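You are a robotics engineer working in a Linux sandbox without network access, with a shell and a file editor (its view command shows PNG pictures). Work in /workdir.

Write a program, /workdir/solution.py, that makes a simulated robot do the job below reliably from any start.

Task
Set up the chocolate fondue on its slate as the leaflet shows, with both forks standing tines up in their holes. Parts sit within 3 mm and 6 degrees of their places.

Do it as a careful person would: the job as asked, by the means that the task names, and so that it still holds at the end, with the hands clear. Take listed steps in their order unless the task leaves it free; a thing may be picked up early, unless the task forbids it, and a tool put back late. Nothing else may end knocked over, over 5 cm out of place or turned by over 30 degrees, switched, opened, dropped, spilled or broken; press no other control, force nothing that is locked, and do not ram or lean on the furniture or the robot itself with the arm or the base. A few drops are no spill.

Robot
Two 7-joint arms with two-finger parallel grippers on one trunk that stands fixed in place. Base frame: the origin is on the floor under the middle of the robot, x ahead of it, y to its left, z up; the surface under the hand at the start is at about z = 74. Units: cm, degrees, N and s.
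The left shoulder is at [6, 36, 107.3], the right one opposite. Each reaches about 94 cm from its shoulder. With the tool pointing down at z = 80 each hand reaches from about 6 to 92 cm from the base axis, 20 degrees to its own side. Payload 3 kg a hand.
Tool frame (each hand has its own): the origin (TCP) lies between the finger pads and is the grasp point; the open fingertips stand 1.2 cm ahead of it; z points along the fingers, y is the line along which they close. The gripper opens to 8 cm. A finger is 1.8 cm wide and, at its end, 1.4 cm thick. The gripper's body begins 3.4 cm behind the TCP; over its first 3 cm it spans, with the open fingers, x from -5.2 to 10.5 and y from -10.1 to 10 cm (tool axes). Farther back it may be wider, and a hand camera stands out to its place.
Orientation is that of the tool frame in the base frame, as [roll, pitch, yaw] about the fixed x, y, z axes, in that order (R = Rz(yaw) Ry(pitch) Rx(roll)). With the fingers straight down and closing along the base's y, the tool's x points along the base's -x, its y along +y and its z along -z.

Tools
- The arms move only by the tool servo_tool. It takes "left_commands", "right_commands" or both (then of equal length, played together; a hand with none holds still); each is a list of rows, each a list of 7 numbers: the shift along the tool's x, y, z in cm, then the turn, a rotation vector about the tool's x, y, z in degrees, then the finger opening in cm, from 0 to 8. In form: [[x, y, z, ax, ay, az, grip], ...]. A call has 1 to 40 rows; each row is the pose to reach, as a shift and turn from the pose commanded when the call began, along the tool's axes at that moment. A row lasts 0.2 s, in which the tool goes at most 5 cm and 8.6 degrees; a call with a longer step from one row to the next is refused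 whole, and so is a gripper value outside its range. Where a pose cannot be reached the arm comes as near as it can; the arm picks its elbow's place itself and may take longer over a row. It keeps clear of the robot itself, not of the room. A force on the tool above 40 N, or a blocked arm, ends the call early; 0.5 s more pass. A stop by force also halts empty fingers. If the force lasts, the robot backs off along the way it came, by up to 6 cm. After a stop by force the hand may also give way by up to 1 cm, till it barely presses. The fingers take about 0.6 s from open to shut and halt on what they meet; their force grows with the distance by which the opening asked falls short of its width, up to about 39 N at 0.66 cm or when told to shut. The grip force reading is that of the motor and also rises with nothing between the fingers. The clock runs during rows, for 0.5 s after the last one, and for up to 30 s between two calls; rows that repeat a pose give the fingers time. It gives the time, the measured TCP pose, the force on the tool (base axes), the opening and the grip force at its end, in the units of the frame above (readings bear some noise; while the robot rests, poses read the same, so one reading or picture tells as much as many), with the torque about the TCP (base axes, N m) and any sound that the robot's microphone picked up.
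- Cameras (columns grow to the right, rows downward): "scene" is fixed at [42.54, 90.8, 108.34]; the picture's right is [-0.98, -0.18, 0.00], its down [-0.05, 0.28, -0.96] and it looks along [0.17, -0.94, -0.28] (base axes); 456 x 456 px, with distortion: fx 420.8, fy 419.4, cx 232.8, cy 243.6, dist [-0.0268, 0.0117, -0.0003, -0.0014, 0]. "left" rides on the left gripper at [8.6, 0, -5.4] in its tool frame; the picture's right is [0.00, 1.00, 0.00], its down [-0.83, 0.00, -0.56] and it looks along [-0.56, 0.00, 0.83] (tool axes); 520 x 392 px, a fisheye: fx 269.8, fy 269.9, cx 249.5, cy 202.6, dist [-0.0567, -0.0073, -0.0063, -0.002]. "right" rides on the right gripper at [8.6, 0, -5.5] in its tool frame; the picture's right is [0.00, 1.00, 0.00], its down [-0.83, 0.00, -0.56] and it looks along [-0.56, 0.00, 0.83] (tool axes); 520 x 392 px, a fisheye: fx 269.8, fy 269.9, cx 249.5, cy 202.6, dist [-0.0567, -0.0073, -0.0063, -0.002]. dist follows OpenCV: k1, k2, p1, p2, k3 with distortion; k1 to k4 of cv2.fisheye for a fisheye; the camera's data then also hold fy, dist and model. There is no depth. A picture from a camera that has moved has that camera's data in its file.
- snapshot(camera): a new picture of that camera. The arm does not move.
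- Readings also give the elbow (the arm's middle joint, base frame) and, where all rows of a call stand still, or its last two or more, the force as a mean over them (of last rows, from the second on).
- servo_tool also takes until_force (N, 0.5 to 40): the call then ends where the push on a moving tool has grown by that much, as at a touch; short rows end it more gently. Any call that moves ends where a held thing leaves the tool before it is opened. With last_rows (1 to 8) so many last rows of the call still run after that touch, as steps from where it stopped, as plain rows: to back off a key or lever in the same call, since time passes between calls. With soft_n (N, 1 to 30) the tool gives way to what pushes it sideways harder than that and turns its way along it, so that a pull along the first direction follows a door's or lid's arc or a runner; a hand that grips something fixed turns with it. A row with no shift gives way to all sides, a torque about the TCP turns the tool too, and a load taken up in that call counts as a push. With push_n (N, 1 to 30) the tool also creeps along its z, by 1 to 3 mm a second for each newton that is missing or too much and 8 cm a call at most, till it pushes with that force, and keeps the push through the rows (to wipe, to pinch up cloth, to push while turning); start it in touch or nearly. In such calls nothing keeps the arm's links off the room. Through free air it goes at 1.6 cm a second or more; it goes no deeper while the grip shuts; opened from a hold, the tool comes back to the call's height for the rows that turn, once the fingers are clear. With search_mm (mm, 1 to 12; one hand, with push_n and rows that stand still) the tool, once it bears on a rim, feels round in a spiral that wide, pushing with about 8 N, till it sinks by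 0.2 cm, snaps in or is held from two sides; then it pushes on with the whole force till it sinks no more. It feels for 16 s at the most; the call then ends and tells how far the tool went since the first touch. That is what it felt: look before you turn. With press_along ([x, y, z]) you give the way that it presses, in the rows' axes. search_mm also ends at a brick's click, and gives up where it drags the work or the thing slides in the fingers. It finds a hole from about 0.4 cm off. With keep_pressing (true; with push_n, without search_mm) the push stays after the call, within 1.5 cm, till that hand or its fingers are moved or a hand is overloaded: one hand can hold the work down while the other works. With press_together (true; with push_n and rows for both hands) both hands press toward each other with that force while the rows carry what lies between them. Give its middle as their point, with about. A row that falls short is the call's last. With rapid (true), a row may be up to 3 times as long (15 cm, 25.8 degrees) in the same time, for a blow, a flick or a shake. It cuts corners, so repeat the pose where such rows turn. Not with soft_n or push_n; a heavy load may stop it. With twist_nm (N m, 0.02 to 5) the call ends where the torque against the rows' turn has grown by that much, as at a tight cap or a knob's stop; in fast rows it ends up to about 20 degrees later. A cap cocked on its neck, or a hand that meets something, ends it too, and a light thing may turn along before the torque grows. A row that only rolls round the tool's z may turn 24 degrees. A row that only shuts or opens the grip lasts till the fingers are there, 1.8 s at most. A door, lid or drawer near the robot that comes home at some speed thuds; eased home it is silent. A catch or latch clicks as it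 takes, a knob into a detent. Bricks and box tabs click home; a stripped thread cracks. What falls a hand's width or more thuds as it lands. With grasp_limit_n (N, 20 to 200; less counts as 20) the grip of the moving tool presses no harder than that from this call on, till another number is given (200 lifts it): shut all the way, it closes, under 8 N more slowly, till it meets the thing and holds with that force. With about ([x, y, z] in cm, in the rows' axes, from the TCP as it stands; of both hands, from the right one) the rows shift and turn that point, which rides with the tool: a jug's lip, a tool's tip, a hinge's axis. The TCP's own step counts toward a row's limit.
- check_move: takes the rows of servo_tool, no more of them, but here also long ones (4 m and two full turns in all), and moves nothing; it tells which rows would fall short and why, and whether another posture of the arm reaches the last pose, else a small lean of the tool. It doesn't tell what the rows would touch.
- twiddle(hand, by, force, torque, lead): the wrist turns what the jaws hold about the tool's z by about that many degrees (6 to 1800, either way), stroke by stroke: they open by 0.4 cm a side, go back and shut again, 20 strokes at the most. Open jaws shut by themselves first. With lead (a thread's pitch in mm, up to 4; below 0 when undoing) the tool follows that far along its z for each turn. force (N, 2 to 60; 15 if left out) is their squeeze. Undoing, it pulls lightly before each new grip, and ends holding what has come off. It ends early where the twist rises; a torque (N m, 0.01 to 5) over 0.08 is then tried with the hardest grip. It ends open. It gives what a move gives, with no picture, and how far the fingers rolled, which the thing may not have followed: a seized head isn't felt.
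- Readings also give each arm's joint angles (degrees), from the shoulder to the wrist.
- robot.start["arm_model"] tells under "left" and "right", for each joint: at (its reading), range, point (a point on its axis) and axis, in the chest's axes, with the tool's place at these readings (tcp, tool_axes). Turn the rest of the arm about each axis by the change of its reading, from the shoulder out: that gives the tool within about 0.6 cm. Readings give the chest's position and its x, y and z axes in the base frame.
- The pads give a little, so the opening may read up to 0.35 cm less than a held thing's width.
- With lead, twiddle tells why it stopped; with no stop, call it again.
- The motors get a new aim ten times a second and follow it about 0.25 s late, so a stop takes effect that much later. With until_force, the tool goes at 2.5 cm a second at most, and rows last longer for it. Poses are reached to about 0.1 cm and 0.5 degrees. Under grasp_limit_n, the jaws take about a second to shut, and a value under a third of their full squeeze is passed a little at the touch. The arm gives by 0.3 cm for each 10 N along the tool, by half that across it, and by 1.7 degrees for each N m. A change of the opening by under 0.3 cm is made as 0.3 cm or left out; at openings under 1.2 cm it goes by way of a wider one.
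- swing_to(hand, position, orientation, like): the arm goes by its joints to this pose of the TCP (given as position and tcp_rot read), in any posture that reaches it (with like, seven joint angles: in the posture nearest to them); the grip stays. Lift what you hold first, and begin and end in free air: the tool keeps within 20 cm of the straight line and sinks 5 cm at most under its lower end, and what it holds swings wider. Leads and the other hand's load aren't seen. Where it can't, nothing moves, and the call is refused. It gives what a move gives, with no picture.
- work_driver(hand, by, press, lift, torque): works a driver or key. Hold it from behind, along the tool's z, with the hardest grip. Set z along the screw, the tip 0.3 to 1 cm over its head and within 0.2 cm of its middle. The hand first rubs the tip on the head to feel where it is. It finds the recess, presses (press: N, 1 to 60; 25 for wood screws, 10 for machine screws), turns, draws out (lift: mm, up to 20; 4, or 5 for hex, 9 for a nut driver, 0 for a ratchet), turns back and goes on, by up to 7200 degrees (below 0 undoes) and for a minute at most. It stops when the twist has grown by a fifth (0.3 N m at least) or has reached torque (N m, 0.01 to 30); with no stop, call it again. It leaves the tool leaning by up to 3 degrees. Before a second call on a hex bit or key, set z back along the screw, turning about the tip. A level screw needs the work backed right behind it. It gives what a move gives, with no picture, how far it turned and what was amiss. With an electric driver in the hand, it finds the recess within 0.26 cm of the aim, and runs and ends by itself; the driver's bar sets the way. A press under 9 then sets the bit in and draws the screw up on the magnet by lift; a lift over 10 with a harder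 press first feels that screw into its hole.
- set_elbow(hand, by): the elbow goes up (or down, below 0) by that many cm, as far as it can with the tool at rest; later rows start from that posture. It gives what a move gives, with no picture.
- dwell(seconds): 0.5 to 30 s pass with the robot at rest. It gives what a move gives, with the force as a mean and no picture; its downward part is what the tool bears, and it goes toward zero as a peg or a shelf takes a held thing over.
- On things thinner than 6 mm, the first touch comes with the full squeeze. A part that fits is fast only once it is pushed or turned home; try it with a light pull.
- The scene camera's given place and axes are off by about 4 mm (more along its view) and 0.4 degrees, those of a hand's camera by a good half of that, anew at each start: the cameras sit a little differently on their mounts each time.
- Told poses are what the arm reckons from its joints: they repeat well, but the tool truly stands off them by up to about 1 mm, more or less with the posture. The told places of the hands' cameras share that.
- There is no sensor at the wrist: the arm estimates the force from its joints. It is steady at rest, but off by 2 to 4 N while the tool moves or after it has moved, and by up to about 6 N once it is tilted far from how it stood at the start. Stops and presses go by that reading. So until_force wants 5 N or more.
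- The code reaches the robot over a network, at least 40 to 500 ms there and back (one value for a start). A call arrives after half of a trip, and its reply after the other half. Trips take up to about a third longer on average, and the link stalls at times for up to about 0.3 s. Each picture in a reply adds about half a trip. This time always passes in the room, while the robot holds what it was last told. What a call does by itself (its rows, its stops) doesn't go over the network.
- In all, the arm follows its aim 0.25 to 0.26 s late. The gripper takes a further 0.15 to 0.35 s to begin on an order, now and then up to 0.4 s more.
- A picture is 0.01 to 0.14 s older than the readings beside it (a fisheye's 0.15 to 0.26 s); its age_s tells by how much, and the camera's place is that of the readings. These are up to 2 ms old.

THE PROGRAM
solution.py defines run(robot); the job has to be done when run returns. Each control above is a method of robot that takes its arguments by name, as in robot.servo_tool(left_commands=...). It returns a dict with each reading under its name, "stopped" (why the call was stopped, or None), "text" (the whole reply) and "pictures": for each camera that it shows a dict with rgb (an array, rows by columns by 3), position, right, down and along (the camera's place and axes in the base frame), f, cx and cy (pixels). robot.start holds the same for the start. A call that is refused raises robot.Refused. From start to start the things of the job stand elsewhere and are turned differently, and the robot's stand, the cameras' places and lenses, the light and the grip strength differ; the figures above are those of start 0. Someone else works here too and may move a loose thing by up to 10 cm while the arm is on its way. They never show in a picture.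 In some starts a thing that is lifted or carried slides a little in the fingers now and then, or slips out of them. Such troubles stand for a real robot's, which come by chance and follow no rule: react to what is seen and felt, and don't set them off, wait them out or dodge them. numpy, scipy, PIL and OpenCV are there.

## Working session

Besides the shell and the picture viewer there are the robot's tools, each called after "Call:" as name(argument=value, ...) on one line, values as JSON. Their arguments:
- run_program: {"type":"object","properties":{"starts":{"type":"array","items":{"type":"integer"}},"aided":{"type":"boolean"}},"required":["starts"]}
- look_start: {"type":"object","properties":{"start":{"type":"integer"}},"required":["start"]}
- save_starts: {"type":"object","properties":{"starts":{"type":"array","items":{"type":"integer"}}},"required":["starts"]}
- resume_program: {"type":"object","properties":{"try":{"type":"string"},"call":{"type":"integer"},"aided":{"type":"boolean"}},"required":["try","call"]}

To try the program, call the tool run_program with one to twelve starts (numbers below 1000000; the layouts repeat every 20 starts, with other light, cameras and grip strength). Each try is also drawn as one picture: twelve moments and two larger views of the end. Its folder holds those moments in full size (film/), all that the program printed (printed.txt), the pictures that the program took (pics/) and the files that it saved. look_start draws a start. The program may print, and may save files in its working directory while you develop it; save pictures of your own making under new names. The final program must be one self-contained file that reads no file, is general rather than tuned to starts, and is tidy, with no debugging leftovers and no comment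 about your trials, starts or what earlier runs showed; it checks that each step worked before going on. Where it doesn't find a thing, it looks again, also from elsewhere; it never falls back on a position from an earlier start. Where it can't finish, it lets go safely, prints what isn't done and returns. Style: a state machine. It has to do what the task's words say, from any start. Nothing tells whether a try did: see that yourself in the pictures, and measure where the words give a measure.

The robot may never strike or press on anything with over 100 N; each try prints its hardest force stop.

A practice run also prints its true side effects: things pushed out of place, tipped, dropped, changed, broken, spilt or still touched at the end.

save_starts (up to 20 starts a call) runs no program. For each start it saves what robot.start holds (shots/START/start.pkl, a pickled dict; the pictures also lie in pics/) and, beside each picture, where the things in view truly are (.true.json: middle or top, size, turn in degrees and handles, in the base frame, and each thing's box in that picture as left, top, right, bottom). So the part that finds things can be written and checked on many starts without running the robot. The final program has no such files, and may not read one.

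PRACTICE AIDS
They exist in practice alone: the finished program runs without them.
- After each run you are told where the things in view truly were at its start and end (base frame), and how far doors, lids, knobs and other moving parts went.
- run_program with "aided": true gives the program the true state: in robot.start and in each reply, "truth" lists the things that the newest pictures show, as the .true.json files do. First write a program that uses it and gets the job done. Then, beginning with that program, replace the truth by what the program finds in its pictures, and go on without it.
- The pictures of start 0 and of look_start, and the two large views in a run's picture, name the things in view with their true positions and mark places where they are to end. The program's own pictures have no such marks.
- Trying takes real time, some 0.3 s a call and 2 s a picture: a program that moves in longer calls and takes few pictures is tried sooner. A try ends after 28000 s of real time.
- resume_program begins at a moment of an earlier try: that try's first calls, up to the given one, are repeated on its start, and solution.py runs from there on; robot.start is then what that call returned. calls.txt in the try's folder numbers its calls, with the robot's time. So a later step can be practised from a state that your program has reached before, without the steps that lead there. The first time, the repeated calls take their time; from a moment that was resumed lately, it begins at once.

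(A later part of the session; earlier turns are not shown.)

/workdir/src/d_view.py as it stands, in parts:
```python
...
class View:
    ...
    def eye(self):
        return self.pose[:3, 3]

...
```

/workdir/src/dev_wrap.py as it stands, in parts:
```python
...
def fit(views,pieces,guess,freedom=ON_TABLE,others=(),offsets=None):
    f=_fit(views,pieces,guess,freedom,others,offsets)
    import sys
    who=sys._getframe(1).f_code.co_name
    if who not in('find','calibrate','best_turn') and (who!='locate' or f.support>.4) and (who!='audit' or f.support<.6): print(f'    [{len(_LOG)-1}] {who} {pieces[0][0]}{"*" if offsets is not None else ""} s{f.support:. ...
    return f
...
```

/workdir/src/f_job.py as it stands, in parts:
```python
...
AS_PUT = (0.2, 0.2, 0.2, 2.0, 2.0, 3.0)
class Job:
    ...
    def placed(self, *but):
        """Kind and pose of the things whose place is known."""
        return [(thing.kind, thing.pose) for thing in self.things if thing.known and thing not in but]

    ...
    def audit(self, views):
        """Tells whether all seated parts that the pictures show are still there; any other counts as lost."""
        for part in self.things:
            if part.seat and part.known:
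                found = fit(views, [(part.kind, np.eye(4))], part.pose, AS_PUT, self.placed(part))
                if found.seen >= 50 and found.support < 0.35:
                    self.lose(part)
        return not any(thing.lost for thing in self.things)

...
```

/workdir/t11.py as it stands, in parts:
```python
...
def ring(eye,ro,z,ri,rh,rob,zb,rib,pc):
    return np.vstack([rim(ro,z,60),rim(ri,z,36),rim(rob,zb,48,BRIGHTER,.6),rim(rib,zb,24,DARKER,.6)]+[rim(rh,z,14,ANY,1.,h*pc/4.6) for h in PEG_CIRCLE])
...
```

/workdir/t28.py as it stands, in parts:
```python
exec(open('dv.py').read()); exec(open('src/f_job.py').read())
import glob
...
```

Call:
run_program(starts=[110,112,114,115,117], aided=true)

```text
start 110: the program ran to its end; ended at 449 s after 216 calls; force stops 0; side effects: none; picture: runs/010_start110/film.png
truly, at the start (base frame, cm): fondue slate middle [71.9, 1.0, 75.0], turned 179.0 degrees; warmer leg middle [75.8, -11.4, 79.6], turned -86.0 degrees; warmer leg middle [76.1, -17.0, 79.6], turned -86.0 degrees; warmer leg middle [70.5, -14.5, 79.6], turned -86.0 degrees; fondue fork middle [81.3, -11.0, 83.3], turned -86.0 degrees; fondue fork middle [81.6, -16.6, 83.3], turned -86.0 degrees; warmer candle middle [54.3, 0.9, 74.9], turned -166.0 degrees; warmer ring middle [54.0, 18.3, 74.5], turned 99.0 degrees; fondue pot middle [72.6, 16.7, 76.9], turned -93.0 degrees; grooved post middle [71.0, -47.4, 82.1], turned 90.0 degrees; fork holder middle [76.0, -14.2, 75.3], turned -86.0 degrees; grooved post middle [76.0, -43.4, 82.1], turned 180.0 degrees
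truly, at the end (base frame, cm): fondue slate middle [71.9, 1.0, 75.0], turned 179.0 degrees; warmer leg middle [73.2, 5.0, 79.0], turned 14.0 degrees; warmer leg middle [80.0, 0.9, 79.0], turned -121.0 degrees; warmer leg middle [73.1, -3.0, 79.0], turned -58.0 degrees; fondue fork middle [63.6, 4.6, 82.7], turned 179.0 degrees; fondue fork middle [63.5, -2.4, 82.7], turned 179.0 degrees; warmer candle middle [75.3, 0.9, 76.3], turned 103.0 degrees; warmer ring middle [75.4, 0.9, 82.5], turned 59.0 degrees; fondue pot middle [75.5, 3.6, 85.2], turned 179.0 degrees; grooved post middle [71.0, -47.4, 82.1], turned 90.0 degrees
The fondue is set up.

start 112: the program ran to its end; ended at 366 s after 203 calls; force stops 0; side effects: none; picture: runs/010_start112/film.png
truly, at the start (base frame, cm): fondue slate middle [73.4, 14.0, 75.0], turned 175.0 degrees; warmer leg middle [61.2, -8.1, 79.6], turned -101.0 degrees; warmer leg middle [60.1, -13.6, 79.6], turned -101.0 degrees; warmer leg middle [55.3, -9.8, 79.6], turned -101.0 degrees; fondue fork middle [66.6, -9.1, 83.3], turned -101.0 degrees; fondue fork middle [65.5, -14.6, 83.3], turned -101.0 degrees; warmer candle middle [57.1, -0.2, 74.9], turned 55.0 degrees; warmer ring middle [53.0, 25.1, 74.5], turned -86.0 degrees; fondue pot middle [73.4, 35.1, 76.9], turned 121.0 degrees; grooved post middle [71.0, -32.4, 82.1], turned 90.0 degrees; grooved post middle [76.0, -28.4, 82.1], turned 180.0 degrees; grooved post middle [81.0, -32.4, 82.1], turned 90.0 degrees; fork holder middle [60.7, -10.8, 75.3], turned -101.0 degrees; grooved post middle [86.0, -28.4, 82.1], turned 90.0 degrees; post holder middle [78.5, -30.4, 75.2], turned -90.0 degrees; chimney cap middle [68.3, -41.8,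 75.0], turned -90.0 degrees
truly, at the end (base frame, cm): fondue slate middle [73.4, 14.0, 75.0], turned 175.0 degrees; warmer leg middle [81.4, 13.3, 79.0], turned -81.0 degrees; warmer leg middle [74.9, 17.9, 79.0], turned -170.0 degrees; warmer leg middle [74.2, 9.9, 79.0], turned -112.0 degrees; fondue fork middle [64.8, 11.4, 82.7], turned -6.0 degrees; fondue fork middle [65.4, 18.3, 82.7], turned -6.0 degrees; warmer candle middle [76.9, 13.7, 76.3], turned 89.0 degrees; warmer ring middle [76.9, 13.8, 82.5], turned -65.0 degrees; fondue pot middle [77.2, 16.3, 85.2], turned 173.0 degrees; grooved post middle [71.0, -32.4, 82.1], turned 90.0 degrees; chimney cap middle [68.3, -41.8, 75.0], turned -90.0 degrees; grooved post middle [76.0, -28.4, 82.1], turned 180.0 degrees
The fondue is set up.

start 114: the program ran to its end; ended at 490 s after 246 calls; force stops 0; side effects: none; picture: runs/010_start114/film.png
truly, at the start (base frame, cm): fondue slate middle [63.2, -4.9, 75.0], turned 162.0 degrees; warmer leg middle [66.3, -20.3, 79.6], turned -79.0 degrees; warmer leg middle [67.4, -25.8, 79.6], turned -79.0 degrees; warmer leg middle [61.4, -24.1, 79.6], turned -79.0 degrees; fondue fork middle [71.7, -19.3, 83.3], turned -79.0 degrees; fondue fork middle [72.8, -24.8, 83.3], turned -79.0 degrees; warmer candle middle [49.3, -25.3, 74.9], turned 134.0 degrees; warmer ring middle [49.5, 19.2, 74.5], turned 96.0 degrees; fondue pot middle [70.7, 14.7, 76.9], turned -100.0 degrees; fork holder middle [66.8, -23.1, 75.3], turned -79.0 degrees; grooved post middle [66.0, -52.4, 82.1], turned 90.0 degrees; grooved post middle [71.0, -48.4, 82.1], turned 180.0 degrees; fondue leaflet middle [93.5, -2.2, 87.3], turned -90.0 degrees
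truly, at the end (base frame, cm): fondue slate middle [63.2, -4.9, 75.0], turned 162.0 degrees; warmer leg middle [65.6, -1.5, 79.0], turned 27.0 degrees; warmer leg middle [70.9, -7.4, 79.0], turned -78.0 degrees; warmer leg middle [63.1, -9.0, 79.0], turned -32.0 degrees; fondue fork middle [54.2, -5.6, 82.7], turned 162.0 degrees; fondue fork middle [56.4, 1.1, 82.7], turned 162.0 degrees; warmer candle middle [66.6, -6.0, 76.3], turned 174.0 degrees; warmer ring middle [66.5, -6.0, 82.5], turned 42.0 degrees; fondue pot middle [67.4, -3.4, 85.2], turned 162.0 degrees; grooved post middle [66.0, -52.4, 82.1], turned 90.0 degrees; grooved post middle [71.0, -48.4, 82.1], turned 180.0 degrees; fork holder middle [66.8, -23.1, 75.3], turned -79.0 degrees
The fondue is set up.

start 115: the program ran to its end; ended at 454 s after 198 calls; force stops 0; side effects: none; picture: runs/010_start115/film.png
truly, at the start (base frame, cm): fondue slate middle [67.5, -2.7, 75.0], turned -90.0 degrees; warmer leg middle [61.0, -19.4, 79.6], turned -78.0 degrees; warmer leg middle [62.2, -24.9, 79.6], turned -78.0 degrees; warmer leg middle [56.2, -23.3, 79.6], turned -78.0 degrees; fondue fork middle [66.4, -18.2, 83.3], turned -78.0 degrees; fondue fork middle [67.6, -23.7, 83.3], turned -78.0 degrees; warmer candle middle [80.1, -13.2, 74.9], turned -64.0 degrees; warmer ring middle [51.8, 6.5, 74.5], turned 86.0 degrees; fondue pot middle [73.9, 19.7, 76.9], turned 43.0 degrees; grooved post middle [71.0, -47.4, 82.1], turned 90.0 degrees; grooved post middle [76.0, -43.4, 82.1], turned 180.0 degrees; fork holder middle [61.6, -22.2, 75.3], turned -78.0 degrees; grooved post middle [81.0, -47.4, 82.1], turned 90.0 degrees; grooved post middle [86.0, -43.4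, 82.1], turned 90.0 degrees; post holder middle [78.5, -45.4, 75.2], turned -90.0 degrees; chimney cap middle [68.3, -56.8, 75.0], turned -90.0 degrees
truly, at the end (base frame, cm): fondue slate middle [67.5, -2.7, 75.0], turned -90.0 degrees; warmer leg middle [63.5, -1.5, 79.0], turned 45.0 degrees; warmer leg middle [67.5, 5.4, 79.0], turned -90.0 degrees; warmer leg middle [71.5, -1.5, 79.0], turned -45.0 degrees; fondue fork middle [71.0, -11.0, 82.7], turned -90.0 degrees; fondue fork middle [64.0, -11.0, 82.7], turned -90.0 degrees; warmer candle middle [67.5, 0.9, 76.3], turned -111.0 degrees; warmer ring middle [67.5, 0.8, 82.5], turned 30.0 degrees; fondue pot middle [64.9, 0.8, 85.2], turned -89.0 degrees; fork holder middle [61.6, -22.2, 75.3], turned -78.0 degrees; grooved post middle [71.0, -47.4, 82.1], turned 90.0 degrees
The fondue is set up.

start 117: the program ran to its end; ended at 464 s after 214 calls; force stops 0; side effects: none; picture: runs/010_start117/film.png
truly, at the start (base frame, cm): fondue slate middle [71.2, -2.8, 75.0], turned 67.0 degrees; warmer leg middle [65.3, -23.0, 79.6], turned -68.0 degrees; warmer leg middle [67.4, -28.1, 79.6], turned -68.0 degrees; warmer leg middle [61.3, -27.6, 79.6], turned -68.0 degrees; fondue fork middle [70.4, -20.9, 83.3], turned -68.0 degrees; fondue fork middle [72.5, -26.1, 83.3], turned -68.0 degrees; warmer candle middle [55.6, -10.0, 74.9], turned 156.0 degrees; warmer ring middle [53.6, 18.6, 74.5], turned -87.0 degrees; fondue pot middle [76.5, 21.8, 76.9], turned 143.0 degrees; fork holder middle [66.4, -25.5, 75.3], turned -68.0 degrees; grooved post middle [71.0, -47.4, 82.1], turned 90.0 degrees; grooved post middle [76.0, -43.4, 82.1], turned 180.0 degrees; grooved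 post middle [81.0, -47.4, 82.1], turned 90.0 degrees; grooved post middle [86.0, -43.4, 82.1], turned 90.0 degrees; post holder middle [78.5, -45.4, 75.2], turned -90.0 degrees; chimney cap middle [68.3, -56.8, 75.0], turned -90.0 degrees
truly, at the end (base frame, cm): fondue slate middle [71.2, -2.8, 75.0], turned 67.0 degrees; warmer leg middle [74.4, -5.5, 79.0], turned -8.0 degrees; warmer leg middle [68.0, -10.2, 79.0], turned -53.0 degrees; warmer leg middle [67.1, -2.3, 79.0], turned -39.0 degrees; fondue fork middle [71.2, 6.2, 82.7], turned -113.0 degrees; fondue fork middle [77.7, 3.4, 82.7], turned -113.0 degrees; warmer candle middle [69.8, -6.1, 76.3], turned 130.0 degrees; warmer ring middle [69.8, -6.0, 82.5], turned -53.0 degrees; fondue pot middle [72.2, -7.2, 85.2], turned 65.0 degrees; grooved post middle [71.0, -47.4, 82.1], turned 90.0 degrees; fork holder middle [66.4, -25.5, 75.3], turned -68.0 degrees
The fondue is set up.
```

```bash
cd /workdir && ls runs/010_start110; python an.py 010 | cut -c1-220; grep -h -A14 '^inspect' runs/010*/dev.txt | grep -v park | head -30
```

```text
calls.txt
dev.txt
film
film.png
log.pkl
pics
printed.txt
solution.py
== runs/010_start110 67 pics; lowers 8
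== runs/010_start112 67 pics; lowers 10
    feel leg 3 t174.4 | lower True [-0.94  0.44  3.1 ] -> [-0.94  0.44  0.95] [-0.4, 0.6, 0.9]
    feel leg 3 t174.4 | slid 1.59
    insert fork 2 t334.9 | lower True [-0.01 -0.02  1.59] -> [ 0.01 -0.04  1.27] [-0.2, -0.2, -0.2]
    [12] align candle true offset in tool [-0.12 -0.12  0.39] tilt 0 w 3.65
    [32] lift leg true offset in tool [ 0.3  -0.02  1.51] tilt 0 w 1.3
== runs/010_start114 80 pics; lowers 10
    carry leg 1 t102.5 | STOP stopped in row 4 (right hand): the held thing left the tool; the commanded pose is now the measured one
    carry leg 1 t102.5 | SETBACK stopped in row 4 (right hand): the held thing left the tool; the commanded pose is now the measured on
    search leg 1 t108.9 | LOCATE leg 3 (array([ 61.52, -24.17,  75.75]), array([ 0., -0.,  1.]))
    insert leg 2 t194.8 | lower True [ 0.02 -0.03  1.1 ] -> [ 0.01 -0.04  0.76] [-1.5, 1.9, 0.6]
    approach ring t254.5 | TROUBLE the ring isn't where it was
    search ring t270.1 | LOCATE ring 3 (array([51.27, 12.51, 74.  ]), array([ 0.01, -0.  ,  1.  ]))
    insert fork 1 t418.2 | lower True [-0.03  0.09  1.61] -> [0.03 0.04 1.39] [-1.2, 0.6, -0.1]
== runs/010_start115 67 pics; lowers 8
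    [41] align ring true offset in tool [ 0.03 -0.09  0.63] tilt 2 w 2.81
== runs/010_start117 67 pics; lowers 8
inspect fork 2 t428.6
    [66] audit candle s0.00/0 [0. 0. 0. 0. 0. 0.]
    [66] audit leg s0.00/0 [0. 0. 0. 0. 0. 0.]
The fondue is set up.
--
inspect fork 2 t348.1
    [66] audit candle s0.00/0 [0. 0. 0. 0. 0. 0.]
    [66] audit leg s0.00/0 [0. 0. 0. 0. 0. 0.]
The fondue is set up.
--
inspect fork 2 t471.6
    [79] audit ring s0.51/226 [ 0.    0.05 -0.03 -0.02  0.2  -0.3 ]
    [79] audit candle s0.00/0 [0. 0. 0. 0. 0. 0.]
    [79] audit leg s0.00/0 [0. 0. 0. 0. 0. 0.]
The fondue is set up.
--
inspect fork 2 t431.2
    [66] audit candle s0.00/0 [0. 0. 0. 0. 0. 0.]
    [66] audit leg s0.00/0 [0. 0. 0. 0. 0. 0.]
The fondue is set up.
--
inspect fork 2 t442.5
    [66] audit ring s0.58/195 [ 0.12  0.01  0.17  0.84 -2.18  0.89]
    [66] audit candle s0.00/0 [0. 0. 0. 0. 0. 0.]
    [66] audit leg s0.20/18 [ 0.01 -0.04 -0.    0.08  0.03  0.  ]
    [66] audit leg s0.00/0 [0. 0. 0. 0. 0. 0.]
    [66] audit leg s0.00/0 [0. 0. 0. 0. 0. 0.]
The fondue is set up.
```

View /workdir/runs/010_start114/film.png

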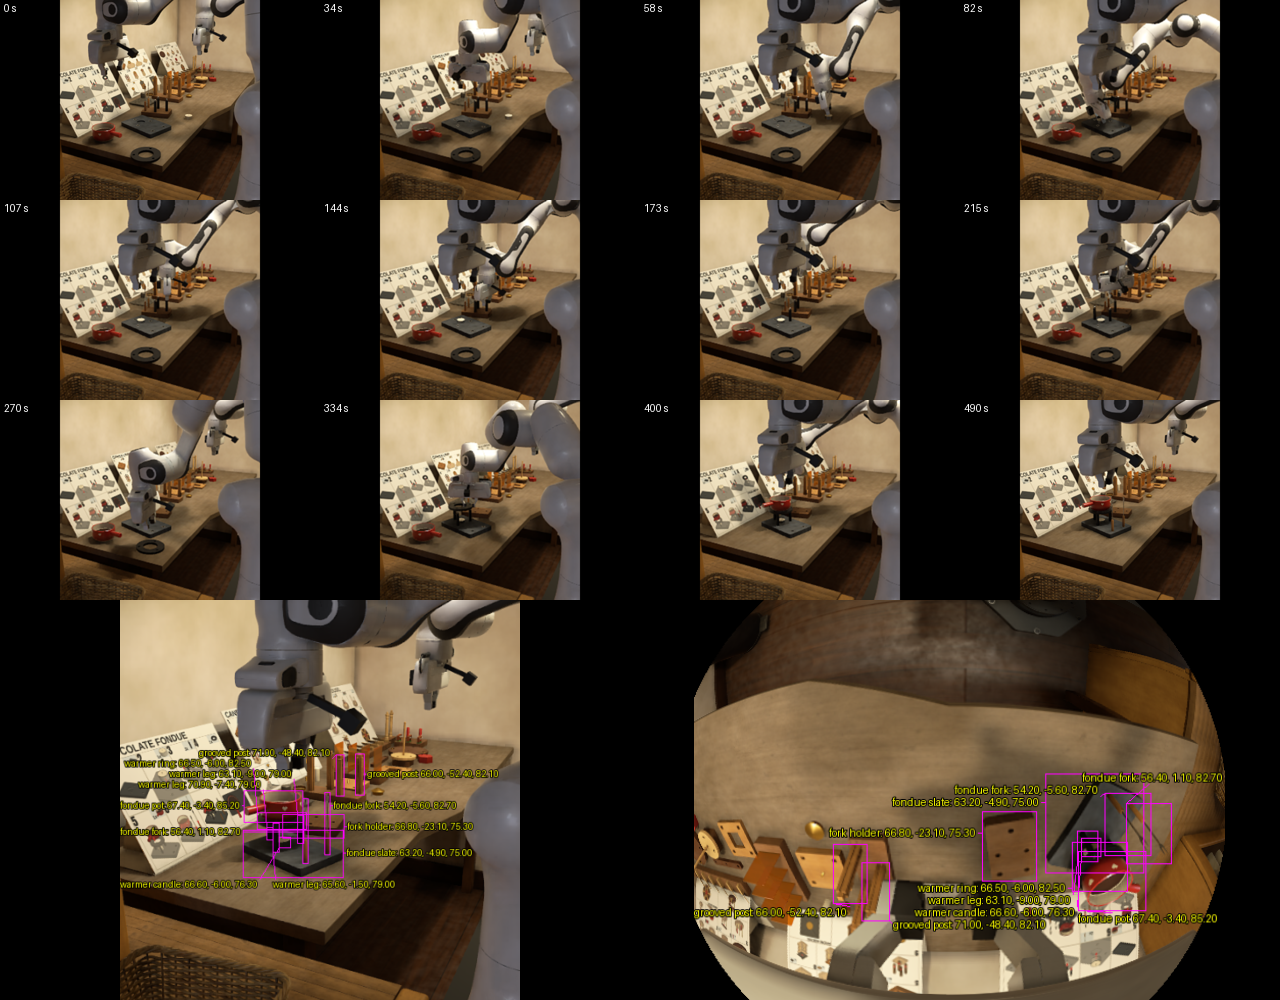

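```bash
cd /workdir && cp -r src tmp/src_v10 && python - <<'P'
s=open('src/f_job.py').read()
a='''        """Tells whether all seated parts that the pictures show are still there; any other counts as lost."""
        for part in self.things:
            if part.seat and part.known:
                found = fit(views, [(part.kind, np.eye(4))], part.pose, AS_PUT, self.placed(part))
                if found.seen >= 50 and found.support < 0.35:'''
b='''        """Tells whether all seated parts that the pictures show are still there; the pot vouches for the ring."""
        for part in self.things:
            if part.seat and part.known and part.kind != "ring":
                found = fit(views, [(part.kind, np.eye(4))], part.pose, AS_PUT, self.placed(part))
                if found.seen >= 60 and found.support < 0.3:'''
assert a in s
open('src/f_job.py','w').write(s.replace(a,b))
P
sed -i "s/^DROP=.*/DROP=dict(leg=.6,fork=.8,candle=.5,ring=.3)/" src/dev_wrap.py && ./build.sh dev
```

```text
(no output)
```

Call:
run_program(starts=[0,1,2,3,4,5,6,7], aided=true)

```text
start 0: the program ran to its end; ended at 325 s after 136 calls; force stops 0; side effects: none; picture: runs/011_start0/film.png
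truly, at the start (base frame, cm): fondue slate middle [69.2, 9.4, 75.0], turned -32.0 degrees; warmer leg middle [60.9, -7.2, 79.6], turned -75.0 degrees; warmer leg middle [62.3, -12.6, 79.6], turned -75.0 degrees; warmer leg middle [56.3, -11.3, 79.6], turned -75.0 degrees; fondue fork middle [66.3, -5.8, 83.3], turned -75.0 degrees; fondue fork middle [67.7, -11.3, 83.3], turned -75.0 degrees; warmer candle middle [47.4, 6.8, 74.9], turned 64.0 degrees; warmer ring middle [51.9, 32.3, 74.5], turned -15.0 degrees; fondue pot middle [70.8, 29.6, 76.9], turned 97.0 degrees; grooved post middle [66.0, -37.4, 82.1], turned 90.0 degrees; grooved post middle [71.0, -33.4, 82.1], turned 180.0 degrees; fork holder middle [61.6, -9.9, 75.3], turned -75.0 degrees; grooved post middle [76.0, -37.4, 82.1], turned 90.0 degrees; grooved post middle [81.0, -33.4, 82.1], turned 90.0 degrees; post holder middle [73.5, -35.4, 75.2], turned -90.0 degrees; lamp roof middle [83.5, -22.2, 77.3], turned -92.0 degrees
truly, at the end (base frame, cm): fondue slate middle [69.2, 9.4, 75.0], turned -32.0 degrees; warmer leg middle [71.1, 12.8, 79.5], turned -105.0 degrees; warmer leg middle [43.0, -5.1, 74.7], turned -141.0 degrees; warmer leg middle [-7.9, 20.9, 5.3], turned 109.0 degrees; fondue fork middle [66.3, -5.8, 83.3], turned -76.0 degrees; fondue fork middle [67.6, -11.2, 83.3], turned -76.0 degrees; warmer candle middle [66.3, 11.1, 76.3], turned 63.0 degrees; warmer ring middle [51.9, 32.3, 74.5], turned -15.0 degrees; fondue pot middle [70.8, 29.6, 76.9], turned 97.0 degrees; grooved post middle [66.0, -37.4, 82.1], turned 90.0 degrees; grooved post middle [71.0, -33.4, 82.1], turned 180.0 degrees; chimney cap middle [63.3, -46.8, 75.0], turned -90.0 degrees; grooved post middle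 [76.0, -37.4, 82.1], turned 90.0 degrees
Not done: leg 1, leg 2, leg 3, ring, pot, fork 1, fork 2 (no hand can get at the leg).

start 1: the program ran to its end; ended at 776 s after 354 calls; force stops 0; side effects: none; picture: runs/011_start1/film.png
truly, at the start (base frame, cm): fondue slate middle [61.0, 1.1, 75.0], turned 158.0 degrees; warmer leg middle [66.4, -15.9, 79.6], turned -118.0 degrees; warmer leg middle [63.8, -20.9, 79.6], turned -118.0 degrees; warmer leg middle [60.3, -15.8, 79.6], turned -118.0 degrees; fondue fork middle [71.3, -18.5, 83.3], turned -118.0 degrees; fondue fork middle [68.7, -23.5, 83.3], turned -118.0 degrees; warmer candle middle [81.7, -0.9, 74.9], turned 73.0 degrees; warmer ring middle [55.4, 20.8, 74.5], turned -115.0 degrees; fondue pot middle [76.0, 20.9, 76.9], turned 86.0 degrees; fork holder middle [65.1, -18.4, 75.3], turned -118.0 degrees; grooved post middle [71.0, -42.4, 82.1], turned 90.0 degrees; grooved post middle [76.0, -38.4, 82.1], turned 180.0 degrees
truly, at the end (base frame, cm): fondue slate middle [61.0, 1.1, 75.0], turned 158.0 degrees; warmer leg middle [68.6, -1.9, 79.0], turned -126.0 degrees; warmer leg middle [63.6, 4.3, 79.0], turned -173.0 degrees; warmer leg middle [60.7, -3.1, 79.0], turned -128.0 degrees; fondue fork middle [52.0, 0.9, 82.7], turned 158.0 degrees; fondue fork middle [54.7, 7.4, 82.7], turned 159.0 degrees; warmer candle middle [64.3, -0.2, 76.3], turned 68.0 degrees; warmer ring middle [64.3, -0.2, 82.5], turned -81.0 degrees; fondue pot middle [65.4, 2.1, 85.2], turned 157.0 degrees; grooved post middle [71.0, -42.4, 82.1], turned 90.0 degrees; fork holder middle [65.1, -18.5, 75.3], turned -118.0 degrees; grooved post middle [76.0, -38.4, 82.1], turned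 180.0 degrees
The fondue is set up.

start 2: the program ran to its end; ended at 329 s after 134 calls; force stops 0; side effects: none; picture: runs/011_start2/film.png
truly, at the start (base frame, cm): fondue slate middle [65.0, 0.8, 75.0], turned -79.0 degrees; warmer leg middle [63.7, -17.6, 79.6], turned -106.0 degrees; warmer leg middle [62.2, -23.0, 79.6], turned -106.0 degrees; warmer leg middle [57.7, -18.8, 79.6], turned -106.0 degrees; fondue fork middle [69.0, -19.2, 83.3], turned -106.0 degrees; fondue fork middle [67.4, -24.5, 83.3], turned -106.0 degrees; warmer candle middle [50.7, -8.4, 74.9], turned 14.0 degrees; warmer ring middle [50.7, 24.4, 74.5], turned -112.0 degrees; fondue pot middle [70.3, 21.9, 76.9], turned -175.0 degrees; fork holder middle [62.9, -20.3, 75.3], turned -106.0 degrees; grooved post middle [66.0, -42.4, 82.1], turned 90.0 degrees; grooved post middle [71.0, -38.4, 82.1], turned 180.0 degrees; fondue leaflet middle [92.8, 6.4, 87.3], turned -89.0 degrees; grooved post middle [76.0, -42.4, 82.1], turned 90.0 degrees; grooved post middle [81.0, -38.4, 82.1], turned 90.0 degrees; post holder middle [73.5, -40.4, 75.2], turned -90.0 degrees
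truly, at the end (base frame, cm): fondue slate middle [65.0, 0.8, 75.0], turned -79.0 degrees; warmer leg middle [64.2, -20.9, 77.3], turned -177.0 degrees; warmer leg middle [62.7, -8.9, 76.7], turned -179.0 degrees; warmer leg middle [68.7, 2.7, 79.0], turned -34.0 degrees; fondue fork middle [69.0, -19.2, 83.3], turned -106.0 degrees; fondue fork middle [67.4, -24.6, 83.3], turned -106.0 degrees; warmer candle middle [64.4, 4.2, 76.3], turned 7.0 degrees; warmer ring middle [50.7, 24.4, 74.5], turned -112.0 degrees; fondue pot middle [70.3, 21.9, 76.9], turned -175.0 degrees; grooved post middle [66.0, -42.4, 82.1], turned 90.0 degrees; grooved post middle [71.0, -38.4, 82.1], turned 180.0 degrees; fork holder middle [63.0, -20.3, 75.3], turned -106.0 degrees; chimney cap middle [63.3, -51.8, 75.0], turned -90.0 degrees; grooved post middle [76.0, -42.4, 82.1], turned 90.0 degrees
Not done: leg 2, leg 3, ring, pot, fork 1, fork 2 (no hand can get at the leg).

start 3: the program ran to its end; ended at 316 s after 148 calls; force stops 0; side effects: none; picture: runs/011_start3/film.png
truly, at the start (base frame, cm): fondue slate middle [72.3, -0.5, 75.0], turned 156.0 degrees; warmer leg middle [66.8, -20.3, 79.6], turned -65.0 degrees; warmer leg middle [69.2, -25.3, 79.6], turned -65.0 degrees; warmer leg middle [63.0, -25.1, 79.6], turned -65.0 degrees; fondue fork middle [71.8, -17.9, 83.3], turned -65.0 degrees; fondue fork middle [74.2, -23.0, 83.3], turned -65.0 degrees; warmer candle middle [52.0, 1.4, 74.9], turned 66.0 degrees; warmer ring middle [60.5, 18.2, 74.5], turned -92.0 degrees; fondue pot middle [77.0, 18.7, 76.9], turned -92.0 degrees; fork holder middle [68.0, -22.8, 75.3], turned -65.0 degrees; grooved post middle [71.0, -47.4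, 82.1], turned 90.0 degrees; grooved post middle [76.0, -43.4, 82.1], turned 180.0 degrees; grooved post middle [81.0, -47.4, 82.1], turned 90.0 degrees; post holder middle [78.5, -45.4, 75.2], turned -90.0 degrees; grooved post middle [86.0, -43.4, 82.1], turned 90.0 degrees; chimney cap middle [68.3, -56.8, 75.0], turned -90.0 degrees
truly, at the end (base frame, cm): fondue slate middle [72.3, -0.5, 75.0], turned 156.0 degrees; warmer leg middle [74.5, 4.5, 76.7], turned -28.0 degrees; warmer leg middle [79.7, -3.8, 79.0], turned -99.0 degrees; warmer leg middle [71.8, -4.6, 79.0], turned -39.0 degrees; fondue fork middle [71.8, -17.9, 83.3], turned -65.0 degrees; fondue fork middle [74.1, -22.9, 83.3], turned -65.0 degrees; warmer candle middle [75.5, -1.9, 76.3], turned -163.0 degrees; warmer ring middle [60.5, 18.2, 74.5], turned -92.0 degrees; fondue pot middle [77.0, 18.7, 76.9], turned -92.0 degrees; grooved post middle [71.0, -47.4, 82.1], turned 90.0 degrees; fork holder middle [67.9, -22.7, 75.3], turned -65.0 degrees
Not done: leg 3, ring, pot, fork 1, fork 2 (not found: leg).

start 4: the program ran to its end; ended at 332 s after 144 calls; force stops 0; side effects: none; picture: runs/011_start4/film.png
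truly, at the start (base frame, cm): fondue slate middle [72.2, -1.1, 75.0], turned -7.0 degrees; warmer leg middle [57.3, -16.3, 79.6], turned -88.0 degrees; warmer leg middle [57.5, -21.9, 79.6], turned -88.0 degrees; warmer leg middle [51.9, -19.3, 79.6], turned -88.0 degrees; fondue fork middle [62.8, -16.0, 83.3], turned -88.0 degrees; fondue fork middle [63.0, -21.6, 83.3], turned -88.0 degrees; warmer candle middle [55.6, -2.5, 74.9], turned 71.0 degrees; warmer ring middle [53.7, 26.2, 74.5], turned -52.0 degrees; fondue pot middle [72.3, 18.0, 76.9], turned 171.0 degrees; fork holder middle [57.4, -19.1, 75.3], turned -88.0 degrees; grooved post middle [66.0, -42.4, 82.1], turned 90.0 degrees; grooved post middle [71.0, -38.4, 82.1], turned 180.0 degrees; grooved post middle [76.0, -42.4, 82.1], turned 90.0 degrees; grooved post middle [81.0, -38.4, 82.1], turned 90.0 degrees; post holder middle [73.5, -40.4, 75.2], turned -90.0 degrees
truly, at the end (base frame, cm): fondue slate middle [72.2, -1.1, 75.0], turned -7.0 degrees; warmer leg middle [71.5, 3.0, 79.0], turned 8.0 degrees; warmer leg middle [64.2, -0.1, 79.0], turned -53.0 degrees; warmer leg middle [51.7, -11.7, 75.8], turned 63.0 degrees; fondue fork middle [62.8, -16.0, 83.3], turned -88.0 degrees; fondue fork middle [63.0, -21.6, 83.3], turned -88.0 degrees; warmer candle middle [68.7, -0.6, 76.3], turned 50.0 degrees; warmer ring middle [53.7, 26.2, 74.5], turned -52.0 degrees; fondue pot middle [72.3, 18.0, 76.9], turned 171.0 degrees; grooved post middle [66.0, -42.4, 82.1], turned 90.0 degrees; fork holder middle [57.4, -19.0, 75.3], turned -88.0 degrees; grooved post middle [71.0, -38.4, 82.1], turned 180.0 degrees; chimney cap middle [63.3, -51.8, 75.0], turned -90.0 degrees; grooved post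 middle [76.0, -42.4, 82.1], turned 90.0 degrees
Not done: leg 3, ring, pot, fork 1, fork 2 (no hand can get at the leg).

start 5: the program ran to its end; ended at 120 s after 61 calls; force stops 0; side effects: none; picture: runs/011_start5/film.png
truly, at the start (base frame, cm): fondue slate middle [59.1, 2.3, 75.0], turned -3.0 degrees; warmer leg middle [70.4, -20.4, 79.6], turned -99.0 degrees; warmer leg middle [69.6, -26.0, 79.6], turned -99.0 degrees; warmer leg middle [64.6, -22.4, 79.6], turned -99.0 degrees; fondue fork middle [75.9, -21.3, 83.3], turned -99.0 degrees; fondue fork middle [75.0, -26.8, 83.3], turned -99.0 degrees; warmer candle middle [55.1, -15.9, 74.9], turned -109.0 degrees; warmer ring middle [51.7, 21.2, 74.5], turned -90.0 degrees; fondue pot middle [72.1, 22.5, 76.9], turned -94.0 degrees; grooved post middle [71.0, -47.4, 82.1], turned 90.0 degrees; grooved post middle [76.0, -43.4, 82.1], turned 180.0 degrees; fork holder middle [70.0, -23.2, 75.3], turned -99.0 degrees; grooved post middle [81.0, -47.4, 82.1], turned 90.0 degrees; chimney cap middle [68.3, -56.8, 75.0], turned -90.0 degrees; post holder middle [78.5, -45.4, 75.2], turned -90.0 degrees; grooved post middle [86.0, -43.4, 82.1], turned 90.0 degrees
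truly, at the end (base frame, cm): fondue slate middle [59.1, 2.3, 75.0], turned -3.0 degrees; warmer leg middle [70.4, -20.4, 79.6], turned -99.0 degrees; warmer leg middle [69.6, -26.0, 79.6], turned -99.0 degrees; warmer leg middle [64.6, -22.4, 79.6], turned -99.0 degrees; fondue fork middle [75.9, -21.3, 83.3], turned -99.0 degrees; fondue fork middle [75.0, -26.8, 83.3], turned -99.0 degrees; warmer candle middle [55.4, 0.3, 76.9], turned -73.0 degrees; warmer ring middle [51.7, 21.2, 74.5], turned -90.0 degrees; fondue pot middle [72.1, 22.5, 76.9], turned -94.0 degrees; grooved post middle [71.0, -47.4, 82.1], turned 90.0 degrees
Not done: candle, leg 1, leg 2, leg 3, ring, pot, fork 1, fork 2 (the arm falls short of its aim).

start 6: the program ran to its end; ended at 286 s after 122 calls; force stops 6, the hardest at 61 N; side effects: none; picture: runs/011_start6/film.png
truly, at the start (base frame, cm): fondue slate middle [65.3, 2.6, 75.0], turned 23.0 degrees; warmer leg middle [66.7, -16.3, 79.6], turned -80.0 degrees; warmer leg middle [67.6, -21.8, 79.6], turned -80.0 degrees; warmer leg middle [61.7, -20.0, 79.6], turned -80.0 degrees; fondue fork middle [72.1, -15.4, 83.3], turned -80.0 degrees; fondue fork middle [73.1, -20.9, 83.3], turned -80.0 degrees; warmer candle middle [48.2, -17.8, 74.9], turned -8.0 degrees; warmer ring middle [55.6, 26.0, 74.5], turned 90.0 degrees; fondue pot middle [72.9, 22.2, 76.9], turned -107.0 degrees; fork holder middle [67.2, -19.1, 75.3], turned -80.0 degrees; grooved post middle [66.0, -42.4, 82.1], turned 90.0 degrees; grooved post middle [71.0, -38.4, 82.1], turned 180.0 degrees; grooved post middle [76.0, -42.4, 82.1], turned 90.0 degrees; grooved post middle [81.0, -38.4, 82.1], turned 90.0 degrees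; post holder middle [73.5, -40.4, 75.2], turned -90.0 degrees; lamp roof middle [83.5, -27.2, 77.3], turned -92.0 degrees
truly, at the end (base frame, cm): fondue slate middle [65.3, 2.6, 75.0], turned 23.0 degrees; warmer leg middle [70.9, -16.6, 77.3], turned -101.0 degrees; warmer leg middle [67.6, -21.8, 79.6], turned -80.0 degrees; warmer leg middle [62.7, 5.8, 79.0], turned -76.0 degrees; fondue fork middle [72.1, -15.4, 83.3], turned -80.0 degrees; fondue fork middle [73.1, -20.9, 83.3], turned -80.0 degrees; warmer candle middle [62.1, 1.3, 76.3], turned -4.0 degrees; warmer ring middle [55.6, 26.0, 74.5], turned 90.0 degrees; fondue pot middle [72.9, 22.2, 76.9], turned -107.0 degrees; grooved post middle [66.0, -42.4, 82.1], turned 90.0 degrees; grooved post middle [71.0, -38.4, 82.1], turned 180.0 degrees; chimney cap middle [63.3, -51.8, 75.0], turned -90.0 degrees
Not done: leg 1, leg 2, leg 3, ring, pot, fork 1, fork 2 (the leg isn't where it was).

start 7: the program ran to its end; ended at 574 s after 291 calls; force stops 0; side effects: none; picture: runs/011_start7/film.png
truly, at the start (base frame, cm): fondue slate middle [69.0, 2.5, 75.0], turned -8.0 degrees; warmer leg middle [64.4, -19.2, 79.6], turned -63.0 degrees; warmer leg middle [67.0, -24.2, 79.6], turned -63.0 degrees; warmer leg middle [60.8, -24.2, 79.6], turned -63.0 degrees; fondue fork middle [69.3, -16.7, 83.3], turned -63.0 degrees; fondue fork middle [71.9, -21.6, 83.3], turned -63.0 degrees; warmer candle middle [47.6, 4.0, 74.9], turned 143.0 degrees; warmer ring middle [50.3, 21.1, 74.5], turned 90.0 degrees; fondue pot middle [64.1, 21.4, 76.9], turned -176.0 degrees; grooved post middle [71.0, -38.4, 82.1], turned 180.0 degrees; fork holder middle [65.7, -21.7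, 75.3], turned -63.0 degrees; grooved post middle [66.0, -42.4, 82.1], turned 90.0 degrees; grooved post middle [76.0, -42.4, 82.1], turned 90.0 degrees; grooved post middle [81.0, -38.4, 82.1], turned 90.0 degrees; lamp roof middle [83.5, -27.2, 77.3], turned -92.0 degrees; post holder middle [73.5, -40.4, 75.2], turned -90.0 degrees
truly, at the end (base frame, cm): fondue slate middle [69.0, 2.5, 75.0], turned -8.0 degrees; warmer leg middle [61.0, 3.5, 79.0], turned 37.0 degrees; warmer leg middle [68.3, 6.6, 79.0], turned -60.0 degrees; warmer leg middle [64.3, -9.9, 74.7], turned 126.0 degrees; fondue fork middle [69.3, -16.6, 83.3], turned -63.0 degrees; fondue fork middle [71.9, -21.6, 83.3], turned -63.0 degrees; warmer candle middle [65.5, 3.0, 76.3], turned 132.0 degrees; warmer ring middle [50.3, 21.1, 74.5], turned 90.0 degrees; fondue pot middle [64.1, 21.4, 76.9], turned -176.0 degrees; grooved post middle [66.0, -42.4, 82.1], turned 90.0 degrees; grooved post middle [71.0, -38.4, 82.1], turned 180.0 degrees; chimney cap middle [63.3, -51.8, 75.0], turned -90.0 degrees; fork holder middle [65.7, -21.6, 75.3], turned -63.0 degrees; grooved post middle [76.0, -42.4, 82.1], turned 90.0 degrees
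Not done: leg 3, ring, pot, fork 1, fork 2 (the fingers missed the leg).
```

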